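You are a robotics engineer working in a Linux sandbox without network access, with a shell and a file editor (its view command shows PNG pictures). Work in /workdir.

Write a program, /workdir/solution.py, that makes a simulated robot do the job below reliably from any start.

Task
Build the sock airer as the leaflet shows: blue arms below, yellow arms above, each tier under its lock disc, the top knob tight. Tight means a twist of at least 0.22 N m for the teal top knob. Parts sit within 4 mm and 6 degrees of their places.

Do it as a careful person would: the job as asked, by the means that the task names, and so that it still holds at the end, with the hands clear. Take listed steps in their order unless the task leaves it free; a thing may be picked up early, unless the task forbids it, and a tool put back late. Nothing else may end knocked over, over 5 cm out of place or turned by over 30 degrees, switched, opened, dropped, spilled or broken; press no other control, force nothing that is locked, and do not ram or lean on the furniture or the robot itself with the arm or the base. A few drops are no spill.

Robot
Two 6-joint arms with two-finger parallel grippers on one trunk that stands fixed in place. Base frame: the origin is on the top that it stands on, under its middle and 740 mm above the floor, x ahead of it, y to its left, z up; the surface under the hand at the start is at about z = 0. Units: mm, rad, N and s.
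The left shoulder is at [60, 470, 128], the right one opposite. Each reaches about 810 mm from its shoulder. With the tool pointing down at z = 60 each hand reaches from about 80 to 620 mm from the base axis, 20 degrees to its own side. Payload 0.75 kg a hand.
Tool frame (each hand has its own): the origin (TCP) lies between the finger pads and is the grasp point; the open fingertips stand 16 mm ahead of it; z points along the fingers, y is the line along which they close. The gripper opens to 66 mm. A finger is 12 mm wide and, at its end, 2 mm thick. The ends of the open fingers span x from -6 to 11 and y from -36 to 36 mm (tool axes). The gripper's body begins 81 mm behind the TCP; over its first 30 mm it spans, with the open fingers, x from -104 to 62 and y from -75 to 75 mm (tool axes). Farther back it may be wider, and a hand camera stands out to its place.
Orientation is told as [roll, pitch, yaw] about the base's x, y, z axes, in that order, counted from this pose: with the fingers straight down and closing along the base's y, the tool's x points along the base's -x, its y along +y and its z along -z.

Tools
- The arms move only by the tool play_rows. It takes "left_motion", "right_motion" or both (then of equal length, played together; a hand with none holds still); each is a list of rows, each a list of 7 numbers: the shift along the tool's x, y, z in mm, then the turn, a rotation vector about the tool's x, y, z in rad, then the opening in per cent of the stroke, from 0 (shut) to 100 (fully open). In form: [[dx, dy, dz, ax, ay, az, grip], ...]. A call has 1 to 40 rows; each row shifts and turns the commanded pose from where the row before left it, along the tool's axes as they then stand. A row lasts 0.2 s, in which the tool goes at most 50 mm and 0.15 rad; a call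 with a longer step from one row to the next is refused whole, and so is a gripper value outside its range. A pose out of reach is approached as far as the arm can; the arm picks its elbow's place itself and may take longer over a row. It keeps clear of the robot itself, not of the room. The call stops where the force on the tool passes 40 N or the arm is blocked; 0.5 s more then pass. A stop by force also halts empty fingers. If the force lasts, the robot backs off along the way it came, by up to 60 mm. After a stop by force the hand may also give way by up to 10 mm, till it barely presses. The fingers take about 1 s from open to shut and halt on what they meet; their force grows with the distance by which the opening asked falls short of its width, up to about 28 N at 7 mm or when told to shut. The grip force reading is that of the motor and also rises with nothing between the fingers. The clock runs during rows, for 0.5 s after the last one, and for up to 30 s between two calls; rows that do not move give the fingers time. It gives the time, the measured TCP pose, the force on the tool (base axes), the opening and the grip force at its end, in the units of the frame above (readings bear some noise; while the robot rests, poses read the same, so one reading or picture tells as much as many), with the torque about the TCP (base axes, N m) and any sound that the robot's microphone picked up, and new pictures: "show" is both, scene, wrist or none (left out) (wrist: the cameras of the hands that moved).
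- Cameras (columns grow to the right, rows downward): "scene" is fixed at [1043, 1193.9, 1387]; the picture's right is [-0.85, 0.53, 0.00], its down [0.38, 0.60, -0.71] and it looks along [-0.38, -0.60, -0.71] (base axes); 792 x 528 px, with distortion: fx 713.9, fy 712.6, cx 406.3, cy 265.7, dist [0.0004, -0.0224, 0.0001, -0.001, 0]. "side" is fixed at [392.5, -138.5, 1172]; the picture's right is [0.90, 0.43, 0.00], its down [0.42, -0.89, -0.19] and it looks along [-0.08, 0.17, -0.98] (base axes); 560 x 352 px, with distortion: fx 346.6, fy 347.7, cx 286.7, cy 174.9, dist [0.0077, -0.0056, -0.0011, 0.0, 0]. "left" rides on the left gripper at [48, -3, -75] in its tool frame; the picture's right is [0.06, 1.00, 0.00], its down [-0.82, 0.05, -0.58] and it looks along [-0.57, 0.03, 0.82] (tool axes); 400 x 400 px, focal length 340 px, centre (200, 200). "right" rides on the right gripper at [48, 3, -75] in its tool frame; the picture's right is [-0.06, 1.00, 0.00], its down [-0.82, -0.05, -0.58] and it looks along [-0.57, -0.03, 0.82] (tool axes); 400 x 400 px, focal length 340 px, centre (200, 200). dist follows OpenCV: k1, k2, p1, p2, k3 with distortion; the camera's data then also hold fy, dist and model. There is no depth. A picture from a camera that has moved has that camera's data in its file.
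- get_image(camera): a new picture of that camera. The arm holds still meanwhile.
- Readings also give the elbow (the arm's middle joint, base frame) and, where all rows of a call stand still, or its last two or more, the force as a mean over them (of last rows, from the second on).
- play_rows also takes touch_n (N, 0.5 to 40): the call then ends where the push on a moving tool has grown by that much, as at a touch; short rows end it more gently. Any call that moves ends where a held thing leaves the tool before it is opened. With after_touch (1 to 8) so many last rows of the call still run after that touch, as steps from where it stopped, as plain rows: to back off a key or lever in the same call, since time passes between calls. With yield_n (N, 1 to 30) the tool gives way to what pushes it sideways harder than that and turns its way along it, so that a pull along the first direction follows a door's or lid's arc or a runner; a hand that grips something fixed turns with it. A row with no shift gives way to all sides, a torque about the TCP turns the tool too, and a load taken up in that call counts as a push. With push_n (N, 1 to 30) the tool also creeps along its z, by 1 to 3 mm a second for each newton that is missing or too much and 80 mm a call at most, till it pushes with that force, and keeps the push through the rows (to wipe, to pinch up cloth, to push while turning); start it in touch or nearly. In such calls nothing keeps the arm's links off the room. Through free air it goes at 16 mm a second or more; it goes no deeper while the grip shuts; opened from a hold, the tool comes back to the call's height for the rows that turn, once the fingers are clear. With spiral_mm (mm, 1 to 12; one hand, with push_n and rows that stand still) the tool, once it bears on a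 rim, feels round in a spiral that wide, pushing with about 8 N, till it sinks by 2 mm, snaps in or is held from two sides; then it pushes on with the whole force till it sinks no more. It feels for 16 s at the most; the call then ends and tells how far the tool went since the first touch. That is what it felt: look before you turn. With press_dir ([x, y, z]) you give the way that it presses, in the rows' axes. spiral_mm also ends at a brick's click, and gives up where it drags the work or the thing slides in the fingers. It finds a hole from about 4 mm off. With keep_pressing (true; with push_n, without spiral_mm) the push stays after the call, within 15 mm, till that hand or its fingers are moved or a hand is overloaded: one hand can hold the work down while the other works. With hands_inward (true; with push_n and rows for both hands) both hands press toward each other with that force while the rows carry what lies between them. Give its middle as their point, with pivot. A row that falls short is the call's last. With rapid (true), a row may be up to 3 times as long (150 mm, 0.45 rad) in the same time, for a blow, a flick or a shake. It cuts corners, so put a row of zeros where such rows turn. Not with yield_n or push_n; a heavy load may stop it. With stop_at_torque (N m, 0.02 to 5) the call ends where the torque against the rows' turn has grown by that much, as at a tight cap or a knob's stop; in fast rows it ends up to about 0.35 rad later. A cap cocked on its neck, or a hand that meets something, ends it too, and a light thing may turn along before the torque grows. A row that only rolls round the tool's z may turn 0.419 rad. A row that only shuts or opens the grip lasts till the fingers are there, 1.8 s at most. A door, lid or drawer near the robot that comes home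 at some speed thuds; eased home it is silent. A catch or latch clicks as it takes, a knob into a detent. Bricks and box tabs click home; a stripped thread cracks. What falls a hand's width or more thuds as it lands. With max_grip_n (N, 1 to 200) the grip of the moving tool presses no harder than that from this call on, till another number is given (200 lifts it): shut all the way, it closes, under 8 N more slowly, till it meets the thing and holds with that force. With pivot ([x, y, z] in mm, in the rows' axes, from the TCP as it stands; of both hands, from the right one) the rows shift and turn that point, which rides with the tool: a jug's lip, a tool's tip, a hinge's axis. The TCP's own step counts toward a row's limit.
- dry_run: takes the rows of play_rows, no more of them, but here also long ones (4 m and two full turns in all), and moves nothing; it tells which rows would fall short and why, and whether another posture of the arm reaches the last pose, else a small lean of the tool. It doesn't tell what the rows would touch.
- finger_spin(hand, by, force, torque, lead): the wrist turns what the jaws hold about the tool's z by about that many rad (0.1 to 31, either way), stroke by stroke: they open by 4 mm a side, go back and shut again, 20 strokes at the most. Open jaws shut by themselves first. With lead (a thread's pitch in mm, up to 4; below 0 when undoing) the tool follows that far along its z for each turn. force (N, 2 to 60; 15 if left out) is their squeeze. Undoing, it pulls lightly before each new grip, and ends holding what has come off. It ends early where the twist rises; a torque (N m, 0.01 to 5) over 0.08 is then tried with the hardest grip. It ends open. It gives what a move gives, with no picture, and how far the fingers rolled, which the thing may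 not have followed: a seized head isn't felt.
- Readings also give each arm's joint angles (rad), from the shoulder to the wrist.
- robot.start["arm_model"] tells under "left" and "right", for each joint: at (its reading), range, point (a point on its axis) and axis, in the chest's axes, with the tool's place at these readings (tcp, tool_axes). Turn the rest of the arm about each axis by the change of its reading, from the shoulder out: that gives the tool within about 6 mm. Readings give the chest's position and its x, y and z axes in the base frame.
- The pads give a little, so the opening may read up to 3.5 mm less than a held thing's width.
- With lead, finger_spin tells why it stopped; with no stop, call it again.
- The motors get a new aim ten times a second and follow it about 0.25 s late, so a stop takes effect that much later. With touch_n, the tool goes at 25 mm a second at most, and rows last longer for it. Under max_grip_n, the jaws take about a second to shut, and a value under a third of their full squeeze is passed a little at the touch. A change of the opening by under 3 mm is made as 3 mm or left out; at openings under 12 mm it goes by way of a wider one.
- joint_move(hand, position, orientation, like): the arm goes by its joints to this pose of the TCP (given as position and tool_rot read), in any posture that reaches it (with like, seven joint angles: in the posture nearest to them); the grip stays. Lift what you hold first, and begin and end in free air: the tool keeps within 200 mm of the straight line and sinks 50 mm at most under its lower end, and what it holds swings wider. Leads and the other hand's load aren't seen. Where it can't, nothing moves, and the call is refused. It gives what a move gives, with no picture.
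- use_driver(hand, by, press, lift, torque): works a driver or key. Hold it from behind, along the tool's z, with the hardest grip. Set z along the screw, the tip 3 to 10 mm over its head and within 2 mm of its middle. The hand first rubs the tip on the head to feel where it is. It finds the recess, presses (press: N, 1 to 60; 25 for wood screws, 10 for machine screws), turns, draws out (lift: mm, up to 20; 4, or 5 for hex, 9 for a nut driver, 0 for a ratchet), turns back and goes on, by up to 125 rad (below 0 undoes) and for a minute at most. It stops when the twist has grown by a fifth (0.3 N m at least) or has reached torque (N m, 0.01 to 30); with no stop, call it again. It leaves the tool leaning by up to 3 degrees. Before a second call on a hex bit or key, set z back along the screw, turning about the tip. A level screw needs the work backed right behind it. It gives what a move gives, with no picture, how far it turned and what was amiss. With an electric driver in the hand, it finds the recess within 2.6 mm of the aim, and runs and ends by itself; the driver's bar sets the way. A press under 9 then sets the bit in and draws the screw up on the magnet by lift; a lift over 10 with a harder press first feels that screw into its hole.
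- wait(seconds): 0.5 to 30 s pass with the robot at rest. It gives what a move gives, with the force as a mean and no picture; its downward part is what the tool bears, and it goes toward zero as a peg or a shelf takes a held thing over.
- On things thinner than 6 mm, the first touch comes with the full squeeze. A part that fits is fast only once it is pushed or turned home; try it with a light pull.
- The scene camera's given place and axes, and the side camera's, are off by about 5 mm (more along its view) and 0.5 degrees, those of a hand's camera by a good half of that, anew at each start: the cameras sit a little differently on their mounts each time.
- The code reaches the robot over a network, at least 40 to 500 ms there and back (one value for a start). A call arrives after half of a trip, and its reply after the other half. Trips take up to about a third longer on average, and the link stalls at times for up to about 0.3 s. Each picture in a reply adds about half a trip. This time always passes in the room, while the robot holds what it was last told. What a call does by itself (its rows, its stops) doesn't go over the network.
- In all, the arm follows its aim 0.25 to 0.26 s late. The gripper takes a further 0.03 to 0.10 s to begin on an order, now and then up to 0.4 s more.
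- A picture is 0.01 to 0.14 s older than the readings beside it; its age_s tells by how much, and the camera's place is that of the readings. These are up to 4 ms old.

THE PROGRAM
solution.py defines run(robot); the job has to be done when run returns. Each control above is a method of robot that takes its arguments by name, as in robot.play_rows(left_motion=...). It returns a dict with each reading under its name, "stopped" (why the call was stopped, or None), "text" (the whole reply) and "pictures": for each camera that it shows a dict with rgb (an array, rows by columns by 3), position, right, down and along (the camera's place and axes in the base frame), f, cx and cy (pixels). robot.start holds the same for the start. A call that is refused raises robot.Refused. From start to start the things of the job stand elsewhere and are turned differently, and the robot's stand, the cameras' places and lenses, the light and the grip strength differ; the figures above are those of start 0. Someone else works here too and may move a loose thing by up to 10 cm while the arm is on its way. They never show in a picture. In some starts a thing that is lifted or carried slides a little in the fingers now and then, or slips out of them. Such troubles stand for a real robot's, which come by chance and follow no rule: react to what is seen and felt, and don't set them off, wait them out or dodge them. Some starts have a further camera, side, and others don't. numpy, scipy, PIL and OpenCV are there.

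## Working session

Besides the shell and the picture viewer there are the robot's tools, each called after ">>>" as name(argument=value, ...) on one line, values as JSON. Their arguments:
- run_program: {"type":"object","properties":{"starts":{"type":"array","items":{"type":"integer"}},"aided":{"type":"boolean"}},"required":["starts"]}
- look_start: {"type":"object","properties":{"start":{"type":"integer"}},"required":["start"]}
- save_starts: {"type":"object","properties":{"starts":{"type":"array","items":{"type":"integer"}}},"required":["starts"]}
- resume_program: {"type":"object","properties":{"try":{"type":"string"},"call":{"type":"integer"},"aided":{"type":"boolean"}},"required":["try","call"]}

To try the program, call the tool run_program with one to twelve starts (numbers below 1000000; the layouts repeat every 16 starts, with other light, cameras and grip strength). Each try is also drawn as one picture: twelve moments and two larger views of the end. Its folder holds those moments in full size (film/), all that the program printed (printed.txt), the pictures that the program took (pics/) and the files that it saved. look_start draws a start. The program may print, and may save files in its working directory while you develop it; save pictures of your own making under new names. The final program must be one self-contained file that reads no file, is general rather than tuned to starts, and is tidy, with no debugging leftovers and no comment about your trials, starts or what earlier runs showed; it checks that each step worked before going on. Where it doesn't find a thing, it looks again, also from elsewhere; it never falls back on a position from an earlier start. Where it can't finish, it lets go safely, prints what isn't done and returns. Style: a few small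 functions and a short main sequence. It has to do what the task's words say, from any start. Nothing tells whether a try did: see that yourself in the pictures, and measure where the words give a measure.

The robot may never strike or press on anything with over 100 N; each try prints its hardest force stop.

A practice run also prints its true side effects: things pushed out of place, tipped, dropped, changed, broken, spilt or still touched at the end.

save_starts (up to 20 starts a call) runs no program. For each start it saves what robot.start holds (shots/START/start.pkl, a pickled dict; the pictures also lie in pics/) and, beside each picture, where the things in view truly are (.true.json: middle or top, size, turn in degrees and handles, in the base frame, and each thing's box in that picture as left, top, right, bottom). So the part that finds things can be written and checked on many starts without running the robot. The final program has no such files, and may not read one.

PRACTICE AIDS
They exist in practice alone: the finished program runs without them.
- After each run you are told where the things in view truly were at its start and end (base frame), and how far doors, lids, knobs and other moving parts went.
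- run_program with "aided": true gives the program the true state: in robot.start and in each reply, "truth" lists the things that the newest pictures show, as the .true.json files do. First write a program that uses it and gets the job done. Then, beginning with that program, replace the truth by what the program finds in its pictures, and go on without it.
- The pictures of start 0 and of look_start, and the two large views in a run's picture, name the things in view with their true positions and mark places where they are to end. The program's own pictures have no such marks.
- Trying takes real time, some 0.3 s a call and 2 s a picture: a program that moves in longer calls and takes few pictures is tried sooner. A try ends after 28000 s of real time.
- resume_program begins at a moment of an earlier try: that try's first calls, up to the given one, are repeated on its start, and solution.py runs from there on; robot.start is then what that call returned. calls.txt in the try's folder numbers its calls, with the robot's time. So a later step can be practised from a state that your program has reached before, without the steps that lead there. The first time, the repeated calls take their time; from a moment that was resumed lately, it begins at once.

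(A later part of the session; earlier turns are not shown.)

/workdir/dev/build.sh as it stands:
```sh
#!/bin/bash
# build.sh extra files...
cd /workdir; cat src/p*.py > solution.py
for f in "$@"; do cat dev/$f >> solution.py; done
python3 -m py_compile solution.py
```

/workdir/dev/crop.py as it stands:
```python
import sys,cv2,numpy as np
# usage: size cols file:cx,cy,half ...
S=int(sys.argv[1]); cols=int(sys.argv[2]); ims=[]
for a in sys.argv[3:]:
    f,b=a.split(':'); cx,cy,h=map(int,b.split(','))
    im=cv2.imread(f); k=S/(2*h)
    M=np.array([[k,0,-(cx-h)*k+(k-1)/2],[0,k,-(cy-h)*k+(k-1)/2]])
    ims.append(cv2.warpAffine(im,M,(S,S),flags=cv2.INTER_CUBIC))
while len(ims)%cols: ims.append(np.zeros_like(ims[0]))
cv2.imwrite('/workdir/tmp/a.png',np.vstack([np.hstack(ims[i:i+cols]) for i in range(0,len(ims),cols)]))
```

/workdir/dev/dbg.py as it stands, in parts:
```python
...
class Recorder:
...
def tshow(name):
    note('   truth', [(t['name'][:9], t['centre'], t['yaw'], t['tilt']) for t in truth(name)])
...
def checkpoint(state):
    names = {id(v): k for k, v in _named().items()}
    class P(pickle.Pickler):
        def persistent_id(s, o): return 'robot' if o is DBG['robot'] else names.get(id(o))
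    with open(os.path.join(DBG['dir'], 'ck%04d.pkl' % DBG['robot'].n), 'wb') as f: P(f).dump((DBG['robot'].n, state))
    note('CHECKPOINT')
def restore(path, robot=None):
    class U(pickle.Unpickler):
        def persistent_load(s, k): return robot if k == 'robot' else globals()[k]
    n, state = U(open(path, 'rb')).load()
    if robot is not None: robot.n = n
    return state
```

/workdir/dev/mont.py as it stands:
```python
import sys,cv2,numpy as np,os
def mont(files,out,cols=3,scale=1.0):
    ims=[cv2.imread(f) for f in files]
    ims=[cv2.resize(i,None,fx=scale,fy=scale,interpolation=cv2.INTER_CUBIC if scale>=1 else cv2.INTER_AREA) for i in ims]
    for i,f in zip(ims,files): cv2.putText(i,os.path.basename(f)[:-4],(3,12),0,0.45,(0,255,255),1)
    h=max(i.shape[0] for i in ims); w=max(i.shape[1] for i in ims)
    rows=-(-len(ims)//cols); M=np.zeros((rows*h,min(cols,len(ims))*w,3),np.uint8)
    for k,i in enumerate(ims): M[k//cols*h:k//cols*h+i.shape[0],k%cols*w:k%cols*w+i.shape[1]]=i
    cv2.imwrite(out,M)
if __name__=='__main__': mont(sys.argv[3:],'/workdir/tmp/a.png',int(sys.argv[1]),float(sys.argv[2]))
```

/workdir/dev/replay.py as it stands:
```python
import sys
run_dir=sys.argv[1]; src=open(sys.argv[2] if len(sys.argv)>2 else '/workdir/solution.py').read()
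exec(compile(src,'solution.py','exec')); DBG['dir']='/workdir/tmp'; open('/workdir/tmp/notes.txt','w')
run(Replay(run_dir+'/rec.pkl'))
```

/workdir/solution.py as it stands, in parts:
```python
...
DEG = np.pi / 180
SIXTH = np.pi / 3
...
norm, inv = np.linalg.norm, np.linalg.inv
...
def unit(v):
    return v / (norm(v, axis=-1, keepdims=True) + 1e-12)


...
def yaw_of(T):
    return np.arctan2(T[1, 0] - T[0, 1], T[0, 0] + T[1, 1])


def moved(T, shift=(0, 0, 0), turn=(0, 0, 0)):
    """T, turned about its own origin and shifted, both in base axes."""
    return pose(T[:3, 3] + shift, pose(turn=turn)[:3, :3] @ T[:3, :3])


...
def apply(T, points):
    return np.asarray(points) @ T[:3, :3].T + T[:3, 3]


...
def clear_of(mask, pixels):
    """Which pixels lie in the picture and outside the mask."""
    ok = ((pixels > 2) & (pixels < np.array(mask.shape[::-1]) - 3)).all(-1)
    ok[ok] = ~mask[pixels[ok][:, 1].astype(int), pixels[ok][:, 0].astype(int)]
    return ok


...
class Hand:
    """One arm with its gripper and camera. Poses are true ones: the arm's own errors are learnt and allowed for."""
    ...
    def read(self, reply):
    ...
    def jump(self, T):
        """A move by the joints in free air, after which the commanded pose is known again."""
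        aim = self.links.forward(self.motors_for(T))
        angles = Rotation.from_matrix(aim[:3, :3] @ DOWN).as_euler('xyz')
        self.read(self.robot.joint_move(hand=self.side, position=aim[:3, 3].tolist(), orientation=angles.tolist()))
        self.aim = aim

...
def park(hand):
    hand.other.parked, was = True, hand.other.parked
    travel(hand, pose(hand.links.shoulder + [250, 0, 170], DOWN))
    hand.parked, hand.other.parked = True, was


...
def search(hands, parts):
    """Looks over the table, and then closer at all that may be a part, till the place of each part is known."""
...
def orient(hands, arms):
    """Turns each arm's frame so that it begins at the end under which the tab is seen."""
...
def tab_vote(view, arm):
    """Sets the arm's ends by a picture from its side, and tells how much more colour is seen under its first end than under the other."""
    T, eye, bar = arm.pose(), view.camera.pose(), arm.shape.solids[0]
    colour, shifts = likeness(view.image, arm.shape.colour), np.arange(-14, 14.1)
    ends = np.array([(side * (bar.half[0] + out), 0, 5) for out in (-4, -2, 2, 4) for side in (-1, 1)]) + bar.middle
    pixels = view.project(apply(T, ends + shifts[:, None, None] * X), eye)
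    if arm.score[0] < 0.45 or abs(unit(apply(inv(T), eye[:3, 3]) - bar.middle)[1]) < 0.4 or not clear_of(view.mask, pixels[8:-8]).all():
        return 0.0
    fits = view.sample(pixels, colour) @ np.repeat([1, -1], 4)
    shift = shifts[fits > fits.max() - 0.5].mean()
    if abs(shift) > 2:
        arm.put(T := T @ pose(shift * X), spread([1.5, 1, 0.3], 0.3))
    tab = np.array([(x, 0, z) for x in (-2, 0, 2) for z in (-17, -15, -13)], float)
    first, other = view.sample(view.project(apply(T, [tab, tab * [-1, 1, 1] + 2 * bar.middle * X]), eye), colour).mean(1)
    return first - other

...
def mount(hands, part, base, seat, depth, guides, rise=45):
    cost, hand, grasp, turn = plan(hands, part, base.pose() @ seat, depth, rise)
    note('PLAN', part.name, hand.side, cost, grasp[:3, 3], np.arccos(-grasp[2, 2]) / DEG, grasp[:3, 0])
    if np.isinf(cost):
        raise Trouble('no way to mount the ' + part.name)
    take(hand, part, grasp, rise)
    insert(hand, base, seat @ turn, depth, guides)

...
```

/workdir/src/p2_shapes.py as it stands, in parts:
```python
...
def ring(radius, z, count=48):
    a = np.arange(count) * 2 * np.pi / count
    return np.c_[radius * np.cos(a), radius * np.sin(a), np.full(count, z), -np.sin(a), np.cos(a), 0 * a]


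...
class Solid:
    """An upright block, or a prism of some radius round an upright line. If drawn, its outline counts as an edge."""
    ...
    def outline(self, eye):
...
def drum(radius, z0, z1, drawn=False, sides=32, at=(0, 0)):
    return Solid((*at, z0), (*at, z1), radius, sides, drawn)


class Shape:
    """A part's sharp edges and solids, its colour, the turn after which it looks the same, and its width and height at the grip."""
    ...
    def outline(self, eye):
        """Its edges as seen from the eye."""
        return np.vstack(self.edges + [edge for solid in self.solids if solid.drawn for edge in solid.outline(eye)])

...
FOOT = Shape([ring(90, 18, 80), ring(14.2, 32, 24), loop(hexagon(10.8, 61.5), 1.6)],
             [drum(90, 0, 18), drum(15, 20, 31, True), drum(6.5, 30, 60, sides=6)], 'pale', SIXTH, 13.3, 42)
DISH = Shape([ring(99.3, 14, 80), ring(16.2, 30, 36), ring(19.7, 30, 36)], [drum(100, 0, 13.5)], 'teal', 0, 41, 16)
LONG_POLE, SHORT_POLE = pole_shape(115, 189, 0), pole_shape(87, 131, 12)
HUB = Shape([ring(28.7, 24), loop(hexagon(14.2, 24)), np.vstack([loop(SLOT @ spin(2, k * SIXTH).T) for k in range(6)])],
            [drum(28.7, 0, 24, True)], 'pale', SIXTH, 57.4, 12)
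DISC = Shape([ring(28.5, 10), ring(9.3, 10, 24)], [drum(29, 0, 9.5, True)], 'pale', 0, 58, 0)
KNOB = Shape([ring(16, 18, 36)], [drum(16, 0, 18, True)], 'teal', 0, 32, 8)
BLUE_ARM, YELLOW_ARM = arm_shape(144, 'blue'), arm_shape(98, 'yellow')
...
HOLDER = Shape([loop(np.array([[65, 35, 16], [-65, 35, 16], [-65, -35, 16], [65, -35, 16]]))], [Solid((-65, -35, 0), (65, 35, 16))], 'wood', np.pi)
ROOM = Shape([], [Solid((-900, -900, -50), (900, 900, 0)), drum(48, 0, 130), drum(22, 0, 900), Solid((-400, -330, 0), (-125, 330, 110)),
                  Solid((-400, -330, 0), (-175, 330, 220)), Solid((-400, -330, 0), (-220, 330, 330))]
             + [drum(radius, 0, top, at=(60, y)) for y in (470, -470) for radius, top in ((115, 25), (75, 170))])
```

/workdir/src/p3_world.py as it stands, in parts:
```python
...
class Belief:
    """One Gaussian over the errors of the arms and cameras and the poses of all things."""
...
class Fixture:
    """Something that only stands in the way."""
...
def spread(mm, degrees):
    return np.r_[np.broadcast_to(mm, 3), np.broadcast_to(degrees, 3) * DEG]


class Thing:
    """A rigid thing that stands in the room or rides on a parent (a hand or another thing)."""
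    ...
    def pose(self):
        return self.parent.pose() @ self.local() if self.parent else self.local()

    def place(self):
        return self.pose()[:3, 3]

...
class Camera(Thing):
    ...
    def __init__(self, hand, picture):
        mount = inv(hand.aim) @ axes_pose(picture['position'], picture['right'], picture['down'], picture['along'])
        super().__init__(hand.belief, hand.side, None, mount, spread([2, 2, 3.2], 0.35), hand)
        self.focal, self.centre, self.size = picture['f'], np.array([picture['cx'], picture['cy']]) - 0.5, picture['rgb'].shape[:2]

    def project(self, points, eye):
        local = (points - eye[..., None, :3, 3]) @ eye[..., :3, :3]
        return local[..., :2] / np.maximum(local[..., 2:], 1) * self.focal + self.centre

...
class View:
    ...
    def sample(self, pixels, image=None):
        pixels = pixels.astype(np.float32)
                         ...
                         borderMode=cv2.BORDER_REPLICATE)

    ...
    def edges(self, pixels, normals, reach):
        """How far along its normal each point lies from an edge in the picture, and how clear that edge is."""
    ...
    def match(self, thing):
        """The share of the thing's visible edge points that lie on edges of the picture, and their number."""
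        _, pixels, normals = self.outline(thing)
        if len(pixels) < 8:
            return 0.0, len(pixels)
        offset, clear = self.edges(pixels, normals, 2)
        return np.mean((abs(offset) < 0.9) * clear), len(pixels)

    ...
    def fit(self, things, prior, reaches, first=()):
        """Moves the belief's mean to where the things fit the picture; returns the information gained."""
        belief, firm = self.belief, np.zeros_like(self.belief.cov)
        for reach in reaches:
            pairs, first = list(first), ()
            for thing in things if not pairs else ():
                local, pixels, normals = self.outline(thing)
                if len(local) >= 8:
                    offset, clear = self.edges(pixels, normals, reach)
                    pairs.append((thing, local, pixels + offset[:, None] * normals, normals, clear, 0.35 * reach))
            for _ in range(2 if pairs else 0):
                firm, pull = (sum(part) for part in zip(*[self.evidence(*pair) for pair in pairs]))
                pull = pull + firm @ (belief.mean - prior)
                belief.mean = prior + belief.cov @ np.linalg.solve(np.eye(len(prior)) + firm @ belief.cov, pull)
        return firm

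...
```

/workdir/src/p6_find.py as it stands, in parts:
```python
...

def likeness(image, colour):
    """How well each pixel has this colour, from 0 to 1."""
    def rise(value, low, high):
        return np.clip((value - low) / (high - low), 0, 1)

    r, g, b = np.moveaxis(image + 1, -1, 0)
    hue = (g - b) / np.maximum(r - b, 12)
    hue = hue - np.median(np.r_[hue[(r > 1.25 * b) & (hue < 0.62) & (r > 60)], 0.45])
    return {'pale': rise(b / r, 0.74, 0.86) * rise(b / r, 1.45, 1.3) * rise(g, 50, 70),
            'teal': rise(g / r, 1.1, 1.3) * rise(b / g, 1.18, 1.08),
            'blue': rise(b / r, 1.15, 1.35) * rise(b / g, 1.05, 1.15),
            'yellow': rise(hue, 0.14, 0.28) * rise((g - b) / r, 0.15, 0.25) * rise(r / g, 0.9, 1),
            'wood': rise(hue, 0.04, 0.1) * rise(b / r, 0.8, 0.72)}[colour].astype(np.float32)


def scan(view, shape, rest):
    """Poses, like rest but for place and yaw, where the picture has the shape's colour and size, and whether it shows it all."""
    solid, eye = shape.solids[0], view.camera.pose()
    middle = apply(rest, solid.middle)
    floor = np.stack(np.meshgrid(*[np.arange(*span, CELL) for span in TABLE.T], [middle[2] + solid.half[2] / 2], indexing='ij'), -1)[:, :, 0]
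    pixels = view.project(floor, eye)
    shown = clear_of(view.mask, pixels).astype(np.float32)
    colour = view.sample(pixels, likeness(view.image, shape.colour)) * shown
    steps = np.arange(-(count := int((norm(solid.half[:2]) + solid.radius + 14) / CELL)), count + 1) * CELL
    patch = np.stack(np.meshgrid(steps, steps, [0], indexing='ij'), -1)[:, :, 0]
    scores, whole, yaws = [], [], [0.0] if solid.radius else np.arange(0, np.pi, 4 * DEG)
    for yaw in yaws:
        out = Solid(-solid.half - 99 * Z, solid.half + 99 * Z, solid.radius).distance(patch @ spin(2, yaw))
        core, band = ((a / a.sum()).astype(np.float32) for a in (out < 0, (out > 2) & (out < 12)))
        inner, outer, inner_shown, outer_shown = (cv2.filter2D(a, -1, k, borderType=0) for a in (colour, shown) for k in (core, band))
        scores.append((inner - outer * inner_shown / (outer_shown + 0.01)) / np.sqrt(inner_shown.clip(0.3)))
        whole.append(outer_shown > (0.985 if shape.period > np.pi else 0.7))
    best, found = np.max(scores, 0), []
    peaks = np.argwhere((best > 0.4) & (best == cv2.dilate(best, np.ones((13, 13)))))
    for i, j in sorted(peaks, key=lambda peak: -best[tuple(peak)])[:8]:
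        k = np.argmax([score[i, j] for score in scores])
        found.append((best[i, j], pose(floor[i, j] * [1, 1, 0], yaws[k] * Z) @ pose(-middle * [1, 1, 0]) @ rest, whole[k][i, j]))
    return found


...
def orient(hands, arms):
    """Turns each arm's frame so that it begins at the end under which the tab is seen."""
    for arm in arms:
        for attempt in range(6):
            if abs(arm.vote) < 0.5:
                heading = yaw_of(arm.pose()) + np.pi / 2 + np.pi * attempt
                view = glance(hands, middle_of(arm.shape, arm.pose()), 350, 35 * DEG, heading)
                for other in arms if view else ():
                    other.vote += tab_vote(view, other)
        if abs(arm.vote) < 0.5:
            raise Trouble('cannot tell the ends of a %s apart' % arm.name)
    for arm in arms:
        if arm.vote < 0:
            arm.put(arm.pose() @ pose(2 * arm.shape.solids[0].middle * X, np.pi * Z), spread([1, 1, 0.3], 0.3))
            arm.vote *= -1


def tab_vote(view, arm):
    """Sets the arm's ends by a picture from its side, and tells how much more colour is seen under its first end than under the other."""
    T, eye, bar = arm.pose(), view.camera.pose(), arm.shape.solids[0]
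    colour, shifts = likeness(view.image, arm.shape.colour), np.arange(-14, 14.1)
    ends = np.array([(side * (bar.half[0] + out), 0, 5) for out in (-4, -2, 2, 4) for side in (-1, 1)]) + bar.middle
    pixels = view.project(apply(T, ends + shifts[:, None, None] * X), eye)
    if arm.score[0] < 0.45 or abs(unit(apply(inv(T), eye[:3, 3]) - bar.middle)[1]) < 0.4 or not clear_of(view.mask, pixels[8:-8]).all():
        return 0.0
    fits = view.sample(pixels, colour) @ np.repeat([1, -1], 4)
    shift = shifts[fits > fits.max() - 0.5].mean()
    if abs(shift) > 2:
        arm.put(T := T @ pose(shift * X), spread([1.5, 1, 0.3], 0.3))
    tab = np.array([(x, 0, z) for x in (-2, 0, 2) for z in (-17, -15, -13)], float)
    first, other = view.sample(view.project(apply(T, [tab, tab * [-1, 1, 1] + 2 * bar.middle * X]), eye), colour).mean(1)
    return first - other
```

```bash
cd /workdir && python3 - <<'E'
s=open('solution.py').read()
s=s.replace("    if arm.score[0] < 0.45 or abs(unit","    print(arm.name,arm.score,unit(apply(inv(T), eye[:3, 3]) - bar.middle),clear_of(view.mask, pixels[8:-8]).mean(),arm.vote,yaw_of(T)/DEG,T[:3,3])\n    if arm.score[0] < 0.45 or abs(unit").replace("    return first - other","    print('   ->',shift,first,other);return first - other")
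open('tmp/s.py','w').write(s)
E
python3 dev/replay.py runs/012_start1 tmp/s.py 2>&1 | grep -v blue | tail -60 | head -40; python3 dev/mont.py 3 0.6 $(ls runs/012_start1/v*.jpg | tail -3)
```

```text
yellow (np.float64(0.8370397565455069), 147) [ 0.26 -0.66  0.7 ] 1.0 0.0 92.37144565431586 [276.84 284.52  49.96]
   -> 0.5 1.0 0.40216413
yellow (np.float64(0.7360291930984576), 137) [ 0.34 -0.28  0.9 ] 1.0 0.0 92.34179919640397 [453.44 290.84  49.84]
yellow (np.float64(0.747692575079874), 140) [ 0.33 -0.4   0.86] 1.0 0.0 91.93886881853312 [409.06 289.33  49.89]
yellow (np.float64(0.8219264422149734), 148) [ 0.24 -0.71  0.66] 1.0 0.0 92.16245600038579 [232.37 282.85  49.98]
   -> 0.0 1.0 0.37280595
yellow (np.float64(0.8819840399194678), 140) [-0.01  0.39  0.92] 1.0 0.5255664 91.9462516539838 [364.88 287.98  49.9 ]
yellow (np.float64(0.8158978555130012), 126) [-0.01  0.26  0.97] 1.0 0.55022424 92.23392788107309 [320.87 286.36  49.87]
yellow (0, 0) [-0.01  0.1   0.99] 0.0 0.5978359 92.39119401589113 [276.86 284.8   49.96]
yellow (np.float64(0.9163069431574131), 145) [-0.01  0.59  0.81] 1.0 0.0 92.33489519309424 [453.61 291.22  49.87]
   -> 0.0 0.0 0.0
yellow (np.float64(0.8703033422385539), 143) [-0.01  0.5   0.87] 1.0 0.0 91.99834363322871 [409.2  289.66  49.88]
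   -> 0.0 0.0 0.0
yellow (0, 0) [-0.01 -0.05  1.  ] 0.0 0.62719405 92.18436538195634 [232.38 283.12  49.98]
yellow (np.float64(0.9983145199568135), 112) [0.05 0.04 1.  ] 1.0 0.5255664 91.93100363100018 [364.75 287.83  49.9 ]
yellow (np.float64(0.9761000571997634), 129) [ 0.05 -0.1   0.99] 1.0 0.55022424 92.20243864597217 [320.71 286.21  49.9 ]
yellow (np.float64(0.8727481399629872), 136) [ 0.04 -0.23  0.97] 1.0 0.5978359 92.31723398489463 [276.7  284.67  49.95]
yellow (np.float64(0.62786650415367), 137) [0.05 0.29 0.96] 1.0 0.0 92.25022424253339 [453.45 291.08  49.85]
yellow (np.float64(0.5804676285689395), 134) [0.05 0.17 0.98] 1.0 0.0 92.03308371010858 [409.14 289.5   49.89]
yellow (np.float64(0.8010125981744898), 97) [ 0.04 -0.34  0.94] 1.0 0.62719405 92.18196021959939 [232.26 282.99  49.97]
yellow (np.float64(0.866462765147145), 140) [-0.    0.39  0.92] 1.0 0.5255664 91.97157207979583 [364.85 287.94  49.88]
yellow (np.float64(0.780873399369061), 124) [-0.    0.25  0.97] 1.0 0.55022424 92.20526521679636 [320.79 286.32  49.89]
yellow (0, 0) [-0.    0.09  1.  ] 0.0 0.5978359 92.32188262089059 [276.77 284.76  49.95]
yellow (np.float64(0.9128229902490204), 145) [0.   0.59 0.81] 1.0 0.0 92.2542225106198 [453.56 291.21  49.86]
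   -> 0.0 0.0 0.0
yellow (np.float64(0.8676192791383466), 143) [-0.    0.5   0.87] 1.0 0.0 92.05435786774288 [409.25 289.61  49.89]
   -> 0.0 0.0 0.0
yellow (0, 0) [-0.01 -0.06  1.  ] 0.0 0.62719405 92.1883193982394 [232.33 283.08  49.97]
yellow (np.float64(0.981475968011932), 112) [0.04 0.04 1.  ] 1.0 0.5255664 91.94298510545413 [364.83 287.69  49.88]
yellow (np.float64(0.9757039943255121), 129) [ 0.04 -0.1   0.99] 1.0 0.55022424 92.1891831806857 [320.76 286.07  49.92]
yellow (np.float64(0.8879488655921466), 136) [ 0.04 -0.23  0.97] 1.0 0.5978359 92.26824183713703 [276.74 284.51  49.94]
yellow (np.float64(0.6678254457636851), 137) [0.05 0.28 0.96] 1.0 0.0 92.18774353373168 [453.5  290.92  49.85]
yellow (np.float64(0.564956275062147), 134) [0.05 0.16 0.99] 1.0 0.0 92.05962985644109 [409.28 289.33  49.89]
yellow (np.float64(0.8547581496903419), 98) [ 0.04 -0.35  0.94] 1.0 0.62719405 92.19469958727053 [232.38 282.83  49.94]
yellow (np.float64(0.8709440057811122), 140) [-0.01  0.39  0.92] 1.0 0.5255664 91.97412096846716 [364.98 287.79  49.87]
yellow (np.float64(0.8215071503640574), 124) [-0.01  0.25  0.97] 1.0 0.55022424 92.19934391474777 [320.9  286.17  49.91]
yellow (0, 0) [-0.01  0.09  1.  ] 0.0 0.5978359 92.26860398025619 [276.87 284.61  49.95]
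yellow (np.float64(0.9098520650564556), 145) [-0.    0.59  0.81] 1.0 0.0 92.19492911212289 [453.67 291.02  49.87]
   -> 0.0 0.0 0.0
yellow (np.float64(0.8936073412761298), 143) [-0.    0.5   0.87] 1.0 0.0 92.08606944049505 [409.44 289.44  49.87]
```

View /workdir/tmp/a.png

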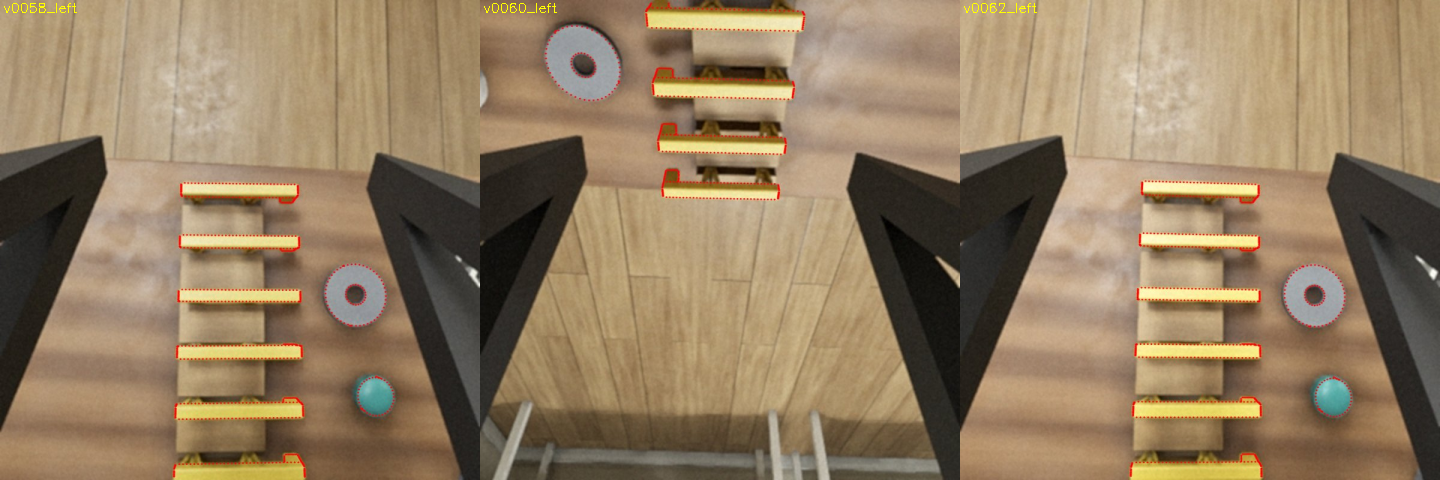

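```bash
cd /workdir && python3 - <<'E'
p='src/p6_find.py'; s=open(p).read()
s=s.replace('''def likeness(image, colour):''','''def likeness(view, colour):''').replace('''    r, g, b = np.moveaxis(image + 1, -1, 0)
    hue = (g - b) / np.maximum(r - b, 12)
    hue = hue - np.median(np.r_[hue[(r > 1.25 * b) & (hue < 0.62) & (r > 60)], 0.45])
''','''    r, g, b = np.moveaxis(view.image + 1, -1, 0)
    hue = (g - b) / np.maximum(r - b, 12)
    view.camera.tints.append(np.median(np.r_[hue[(r > 1.25 * b) & (hue < 0.62) & (r > 60)], 0.45]))
    hue = hue - np.percentile(view.camera.tints, 30)
''').replace("likeness(view.image,","likeness(view,")
s=s.replace('''    tab = np.array([(x, 0, z) for x in (-2, 0, 2) for z in (-17, -15, -13)], float)
    first, other = view.sample(view.project(apply(T, [tab, tab * [-1, 1, 1] + 2 * bar.middle * X]), eye), colour).mean(1)
    return first - other
''','''    tab = np.array([(x, 3.7 * np.sign(sight[1]), z) for x in (-2, 0, 2) for z in (-14, -12, -10)])
    patches = [tab, tab * [-1, 1, 1] + 2 * bar.middle * X, tab * [9, 1.2, 0] + bar.middle - Z]
    tones = np.log(view.sample(view.project(apply(T, patches), eye)).mean(1) + 8)
    first, other = norm((tones - 0.8 * tones.mean(1, keepdims=True))[:2] - (tones[2] - 0.8 * tones[2].mean()), axis=1)
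    return (other - first) / (other + first + 0.1)
''').replace("abs(unit(apply(inv(T), eye[:3, 3]) - bar.middle)[1]) < 0.4","abs(sight[1]) < 0.4").replace("    colour, shifts = likeness(view, arm.shape.colour), np.arange(-14, 14.1)\n","    sight, shifts = unit(apply(inv(T), eye[:3, 3]) - bar.middle), np.arange(-14, 14.1)\n").replace("fits = view.sample(pixels, colour) @","fits = view.sample(pixels, likeness(view, arm.shape.colour)) @").replace("abs(arm.vote) < 0.5","abs(arm.vote) < 0.3")
s=s.replace("tells how much more colour is seen under its first end than under the other.","tells how much more its first end looks like the tab than the other does.")
open(p,'w').write(s)
p='src/p3_world.py'; s=open(p).read()
s=s.replace("picture['rgb'].shape[:2]\n","picture['rgb'].shape[:2]\n        self.tints = []\n")
open(p,'w').write(s)
E
bash dev/build.sh dbg.py ex9.py
python3 - <<'E'
s=open('/workdir/solution.py').read()
s=s.replace("    return (other - first) / (","    print('%s %.2f %.2f %.2f;'%(arm.name[0],first,other,(other-first)/(other+first+.1)),end=' ')\n    return (other - first) / (").replace("if abs(arm.vote) < 0.3:\n                heading","if abs(arm.vote) < 0.3:\n                heading")
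open('/workdir/tmp/s.py','w').write(s)
E
for s in 012_start1 012_start15; do python3 dev/replay.py runs/$s tmp/s.py 2>&1 | tail -3 | cut -c1-900 & done; wait
```

```text
b 0.13 0.51 0.51; b 0.12 0.63 0.61; b 0.12 0.67 0.62; b 0.17 0.59 0.48; b 0.17 0.31 0.24; b 0.10 0.56 0.60; b 0.13 0.62 0.57; b 0.18 0.52 0.41; b 0.08 0.62 0.67; b 0.12 0.55 0.56; b 0.08 0.55 0.65; y 0.12 0.56 0.56; y 0.19 0.31 0.21; y 0.12 0.70 0.63; y 0.11 0.72 0.65; y 0.02 0.16 0.49; y 0.01 0.19 0.58; y 0.01 0.20 0.59; y 0.01 0.23 0.67; replay ends at 52: play_rows
b 0.13 0.50 0.52; b 0.12 0.53 0.54; b 0.10 0.60 0.63; b 0.12 0.63 0.60; b 0.13 0.59 0.56; b 0.04 0.41 0.67; replay ends at 45: play_rows
```

>>> run_program(starts=[15,1], aided=true)

```text
start 15: the program ran to its end; ended at 220 s after 50 calls; force stops 0; side effects: none; picture: runs/013_start15/film.png
truly, at the start (base frame, mm): airer foot middle [184.0, 75.0, 31.0], turned 93.0 degrees; teal drip dish middle [62.0, -250.0, 15.0], turned 86.0 degrees; long airer pole middle [-2.0, 226.0, 111.0], turned 97.0 degrees; white hub middle [309.0, -110.0, 12.0], turned -90.0 degrees; long blue arm middle [453.0, -289.0, 33.0], turned 90.0 degrees; long blue arm middle [409.0, -290.0, 33.0], turned 90.0 degrees; long blue arm middle [365.0, -290.0, 33.0], turned 90.0 degrees; long blue arm middle [321.0, -290.0, 33.0], turned 90.0 degrees; long blue arm middle [277.0, -290.0, 33.0], turned 90.0 degrees; long blue arm middle [233.0, -291.0, 33.0], turned 90.0 degrees; grey lock disc middle [409.0, 196.0, 5.0], turned -140.0 degrees; short airer pole middle [-10.0, 295.0, 88.0], turned 97.0 degrees; white hub middle [356.0, 82.0, 12.0], turned -85.0 degrees; short yellow arm middle [453.0, 358.0, 33.0], turned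 87.0 degrees; short yellow arm middle [409.0, 360.0, 33.0], turned 87.0 degrees; short yellow arm middle [365.0, 362.0, 33.0], turned 87.0 degrees
truly, at the end (base frame, mm): airer foot middle [184.0, 75.0, 31.0], turned 93.0 degrees; teal drip dish middle [62.0, -250.0, 15.0], turned 86.0 degrees; long airer pole middle [-2.0, 226.0, 111.0], turned 97.0 degrees; white hub middle [309.0, -110.0, 12.0], turned -90.0 degrees; long blue arm middle [453.0, -289.0, 33.0], turned 90.0 degrees; long blue arm middle [409.0, -290.0, 33.0], turned 90.0 degrees; long blue arm middle [365.0, -290.0, 33.0], turned 90.0 degrees; long blue arm middle [321.0, -290.0, 33.0], turned 90.0 degrees; long blue arm middle [277.0, -290.0, 33.0], turned 90.0 degrees; long blue arm middle [233.0, -291.0, 33.0], turned 90.0 degrees; grey lock disc middle [409.0, 196.0, 5.0], turned -140.0 degrees; short airer pole middle [-10.0, 295.0, 88.0], turned 97.0 degrees; white hub middle [356.0, 82.0, 12.0], turned -85.0 degrees; short yellow arm middle [453.0, 358.0, 33.0], turned 87.0 degrees; short yellow arm middle [409.0, 360.0, 33.0], turned 87.0 degrees; short yellow arm middle [365.0, 362.0, 33.0], turned 87.0 degrees
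the dish is not where it was

start 1: the program ran to its end; ended at 246 s after 56 calls; force stops 0; side effects: none; picture: runs/013_start1/film.png
truly, at the start (base frame, mm): airer foot middle [179.0, 46.0, 31.0], turned 78.0 degrees; teal drip dish middle [19.0, -203.0, 15.0], turned 94.0 degrees; long airer pole middle [6.0, 212.0, 111.0], turned 58.0 degrees; white hub middle [396.0, 1.0, 12.0], turned 166.0 degrees; long blue arm middle [416.0, -313.0, 33.0], turned 82.0 degrees; long blue arm middle [373.0, -307.0, 33.0], turned 82.0 degrees; long blue arm middle [329.0, -301.0, 33.0], turned 82.0 degrees; long blue arm middle [285.0, -295.0, 33.0], turned 82.0 degrees; long blue arm middle [242.0, -289.0, 33.0], turned 82.0 degrees; long blue arm middle [198.0, -283.0, 33.0], turned 82.0 degrees; grey lock disc middle [157.0, 233.0, 5.0], turned 23.0 degrees; short airer pole middle [43.0, 272.0, 88.0], turned 58.0 degrees; white hub middle [385.0, 109.0, 12.0], turned 62.0 degrees; short yellow arm middle [446.0, 337.0, 33.0], turned 92.0 degrees; short yellow arm middle [402.0, 335.0, 33.0], turned 92.0 degrees; short yellow arm middle [358.0, 334.0, 33.0], turned 92.0 degrees
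truly, at the end (base frame, mm): airer foot middle [179.0, 46.0, 31.0], turned 78.0 degrees; teal drip dish middle [19.0, -203.0, 15.0], turned 94.0 degrees; long airer pole middle [6.0, 212.0, 111.0], turned 58.0 degrees; white hub middle [396.0, 1.0, 12.0], turned 166.0 degrees; long blue arm middle [416.0, -313.0, 33.0], turned 82.0 degrees; long blue arm middle [373.0, -307.0, 33.0], turned 82.0 degrees; long blue arm middle [329.0, -301.0, 33.0], turned 82.0 degrees; long blue arm middle [285.0, -295.0, 33.0], turned 82.0 degrees; long blue arm middle [242.0, -289.0, 33.0], turned 82.0 degrees; long blue arm middle [198.0, -283.0, 33.0], turned 82.0 degrees; grey lock disc middle [157.0, 233.0, 5.0], turned 23.0 degrees; short airer pole middle [43.0, 272.0, 88.0], turned 58.0 degrees; white hub middle [385.0, 109.0, 12.0], turned 62.0 degrees; short yellow arm middle [446.0, 337.0, 33.0], turned 92.0 degrees; short yellow arm middle [402.0, 335.0, 33.0], turned 92.0 degrees; short yellow arm middle [358.0, 334.0, 33.0], turned 92.0 degrees
the dish is not where it was
```

```bash
cd /workdir && for s in 15 1; do sed -n '/CHECKP/,$p' runs/013_start$s/notes.txt | cut -c1-200; done; python3 dev/mont.py 4 0.45 $(ls runs/013_start15/v*.jpg | tail -2) $(ls runs/013_start1/v*.jpg | tail -2)
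```

```text
[44] CHECKPOINT
[44] PLAN dish right 0.1430231419687462 [ 0.    5.04 27.3 ] 10.000000000000012 [-0.   -0.98  0.17]
[48] see right dish(0.66,93,3.2mm,0.2d)
[50] see right !dish(0.44,89,0.0mm,0.0d)
[50] CHECKPOINT
[50] PLAN dish right 0.12921559943008487 [ 1.3   4.87 27.3 ] 10.000000000000012 [-0.25 -0.95  0.17]
[54] see right dish(0.53,92,2.5mm,0.1d)
[56] see right !dish(0.42,89,0.0mm,0.0d)
```

View /workdir/tmp/a.png

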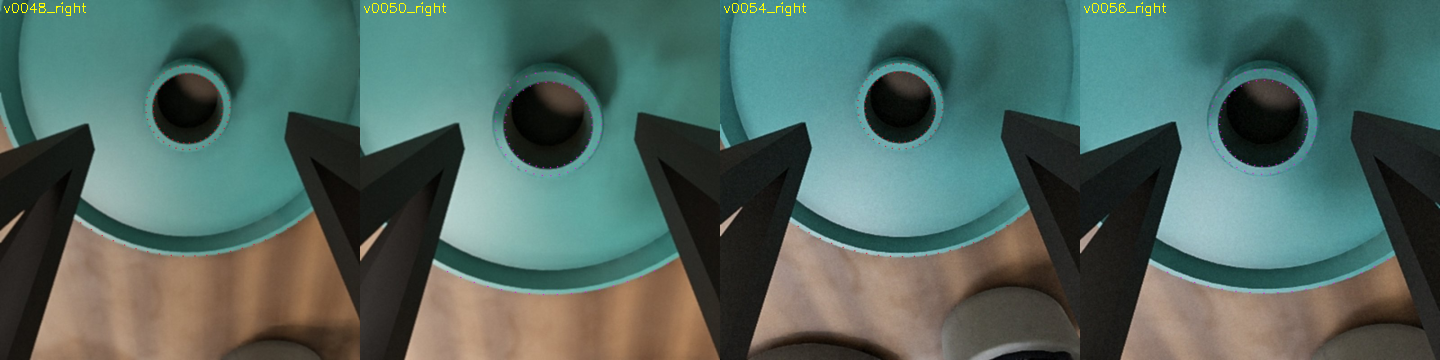

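```bash
cd /workdir && python3 dev/crop.py 600 2 runs/013_start15/v0050_right.jpg:420,270,170 runs/013_start15/v0050_right.jpg:420,600,170
```

```text
(no output)
```

View /workdir/tmp/a.png

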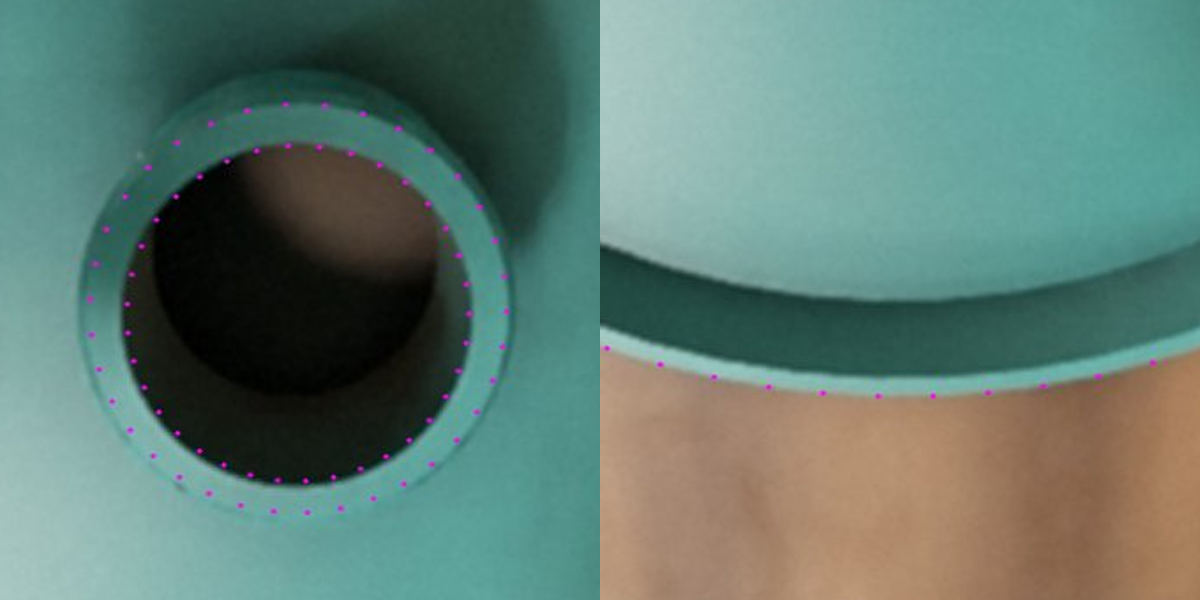

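```bash
cd /workdir && python3 - <<'E'
p='src/p2_shapes.py'; s=open(p).read()
s=s.replace("[ring(99.3, 14, 80), ring(16.2, 30, 36), ring(19.7, 30, 36)], [drum(100, 0, 13.5)]","[ring(99.3, 14, 100), ring(16.5, 30, 48)], [drum(100, 0, 13.5)]")
open(p,'w').write(s)
p='src/p3_world.py'; s=open(p).read()
s=s.replace('''        _, pixels, normals = self.outline(thing)
        if len(pixels) < 8:
            return 0.0, len(pixels)
        offset, clear = self.edges(pixels, normals, 2)
        return np.mean((abs(offset) < 0.9) * clear), len(pixels)''','''        local, pixels, normals = self.outline(thing)
        if len(pixels) < 8:
            return 0.0, len(pixels)
        offset, clear = self.edges(pixels, normals, 3)
        scale = self.camera.focal / norm(apply(thing.pose(), local) - self.camera.place(), axis=1)
        return np.mean((abs(offset) < 0.6 + 0.3 * scale) * clear), len(pixels)''')
open(p,'w').write(s)
E
cat > dev/ex10.py <<'E'
def setup(robot):
    B=Belief(); L,R=hands=[Hand(robot,B,s) for s in ('left','right')]; L.other,R.other=R,L
    parts=[Thing(B,n,s,np.eye(4),spread(0,0)) for n,s,k in (('foot',FOOT,1),('dish',DISH,1),('hub',HUB,2),('disc',DISC,2),('knob',KNOB,1),('blue',BLUE_ARM,6),('yellow',YELLOW_ARM,6),('holder',HOLDER,1),('long',LONG_POLE,1),('short',SHORT_POLE,1)) for _ in range(k)]
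    for p in parts: p.vote=0.
    B.fixtures=[Fixture(ROOM),Fixture(Shape([],[Solid((-150,-650,0),(600,650,205))]))]
    for h in hands: h.jump(moved(h.pose(),[0,0,270-h.pose()[2,3]]))
    for h in hands: park(h)
    search(hands,parts)
    B.fixtures.pop()
    for s in (BLUE_ARM,YELLOW_ARM): orient(hands,[p for p in parts if p.shape is s])
    return B,hands,parts
def run(robot):
    robot=Recorder(robot)
    if CK: B,hands,parts=restore(CK,robot)
    else: B,hands,parts=setup(robot); checkpoint((B,hands,parts))
    foot,dish,hub,hub2,disc,disc2,knob=parts[:7]; blue=parts[7:13]; yellow=parts[13:19]; holder,long,short=parts[19:]
    steps=[(dish,foot,pose(20*Z),42,[foot]),(long,foot,pose(32*Z),29.5,[foot,dish]),(hub,long,pose(115*Z),74,[long])]
    steps+=[(blue[k],hub,pose(turn=k*SIXTH*Z)@pose((18.85,0,24)),20,[hub,long]) for k in range(6)]
    steps+=[(disc,long,pose(149*Z),40,[long,hub])]
    try:
        for s in steps[:LAST]:
            if s[0].parent is s[1]: continue
            mount(hands,*s); checkpoint((B,hands,parts)); tshow(s[0].name)
    except Trouble as e: print(e)
E
cat > dev/ck.sh <<'E'
#!/bin/bash
# ck.sh exfile checkpoint|None extra
cd /workdir; bash dev/build.sh dbg.py $1
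if [ "$2" = None ]; then echo "CK=None" >> solution.py; else echo "CK='/workdir/runs/$2.pkl'" >> solution.py; fi
echo "$3" >> solution.py
E
bash dev/ck.sh ex10.py 013_start15/ck0044 LAST=5; sed -n 43,46p runs/013_start15/calls.txt | cut -c1-150
```

```text
43 207.9 s play_rows
44 208.0 s get_image
45 209.9 s play_rows
46 214.1 s play_rows
```

>>> resume_program(try="013_start15", call=44, aided=true)

```text
start 15: the program ran to its end; ended at 446 s after 176 calls; force stops 0; side effects: none; picture: runs/014_start15/film.png
truly, at the start (base frame, mm): airer foot middle [184.0, 75.0, 31.0], turned 93.0 degrees; teal drip dish middle [62.0, -250.0, 15.0], turned 86.0 degrees; long airer pole middle [-2.0, 226.0, 111.0], turned 97.0 degrees; white hub middle [309.0, -110.0, 12.0], turned -90.0 degrees; long blue arm middle [453.0, -289.0, 33.0], turned 90.0 degrees; long blue arm middle [409.0, -290.0, 33.0], turned 90.0 degrees; long blue arm middle [365.0, -290.0, 33.0], turned 90.0 degrees; long blue arm middle [321.0, -290.0, 33.0], turned 90.0 degrees; long blue arm middle [277.0, -290.0, 33.0], turned 90.0 degrees; long blue arm middle [233.0, -291.0, 33.0], turned 90.0 degrees; grey lock disc middle [409.0, 196.0, 5.0], turned -140.0 degrees; short airer pole middle [-10.0, 295.0, 88.0], turned 97.0 degrees; white hub middle [356.0, 82.0, 12.0], turned -85.0 degrees; short yellow arm middle [453.0, 358.0, 33.0], turned 87.0 degrees; short yellow arm middle [409.0, 360.0, 33.0], turned 87.0 degrees; short yellow arm middle [365.0, 362.0, 33.0], turned 87.0 degrees
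truly, at the end (base frame, mm): airer foot middle [181.0, 76.0, 31.0], turned 92.0 degrees; teal drip dish middle [182.0, 76.0, 37.0], turned -62.0 degrees; long airer pole middle [181.0, 77.0, 129.0], turned 32.0 degrees; white hub middle [181.0, 77.0, 161.0], turned 32.0 degrees; long blue arm middle [453.0, -289.0, 33.0], turned 90.0 degrees; long blue arm middle [110.0, 128.0, 39.0], turned -122.0 degrees; long blue arm middle [365.0, -290.0, 33.0], turned 90.0 degrees; long blue arm middle [179.0, 161.0, 153.0], turned 92.0 degrees; long blue arm middle [277.0, -290.0, 33.0], turned 90.0 degrees; long blue arm middle [233.0, -291.0, 33.0], turned 90.0 degrees; grey lock disc middle [409.0, 196.0, 5.0], turned -140.0 degrees; short airer pole middle [-10.0, 296.0, 88.0], turned 97.0 degrees; white hub middle [356.0, 82.0, 12.0], turned -85.0 degrees; short yellow arm middle [453.0, 358.0, 33.0], turned 87.0 degrees; short yellow arm middle [409.0, 360.0, 33.0], turned 87.0 degrees; short yellow arm middle [365.0, 362.0, 33.0], turned 87.0 degrees
```

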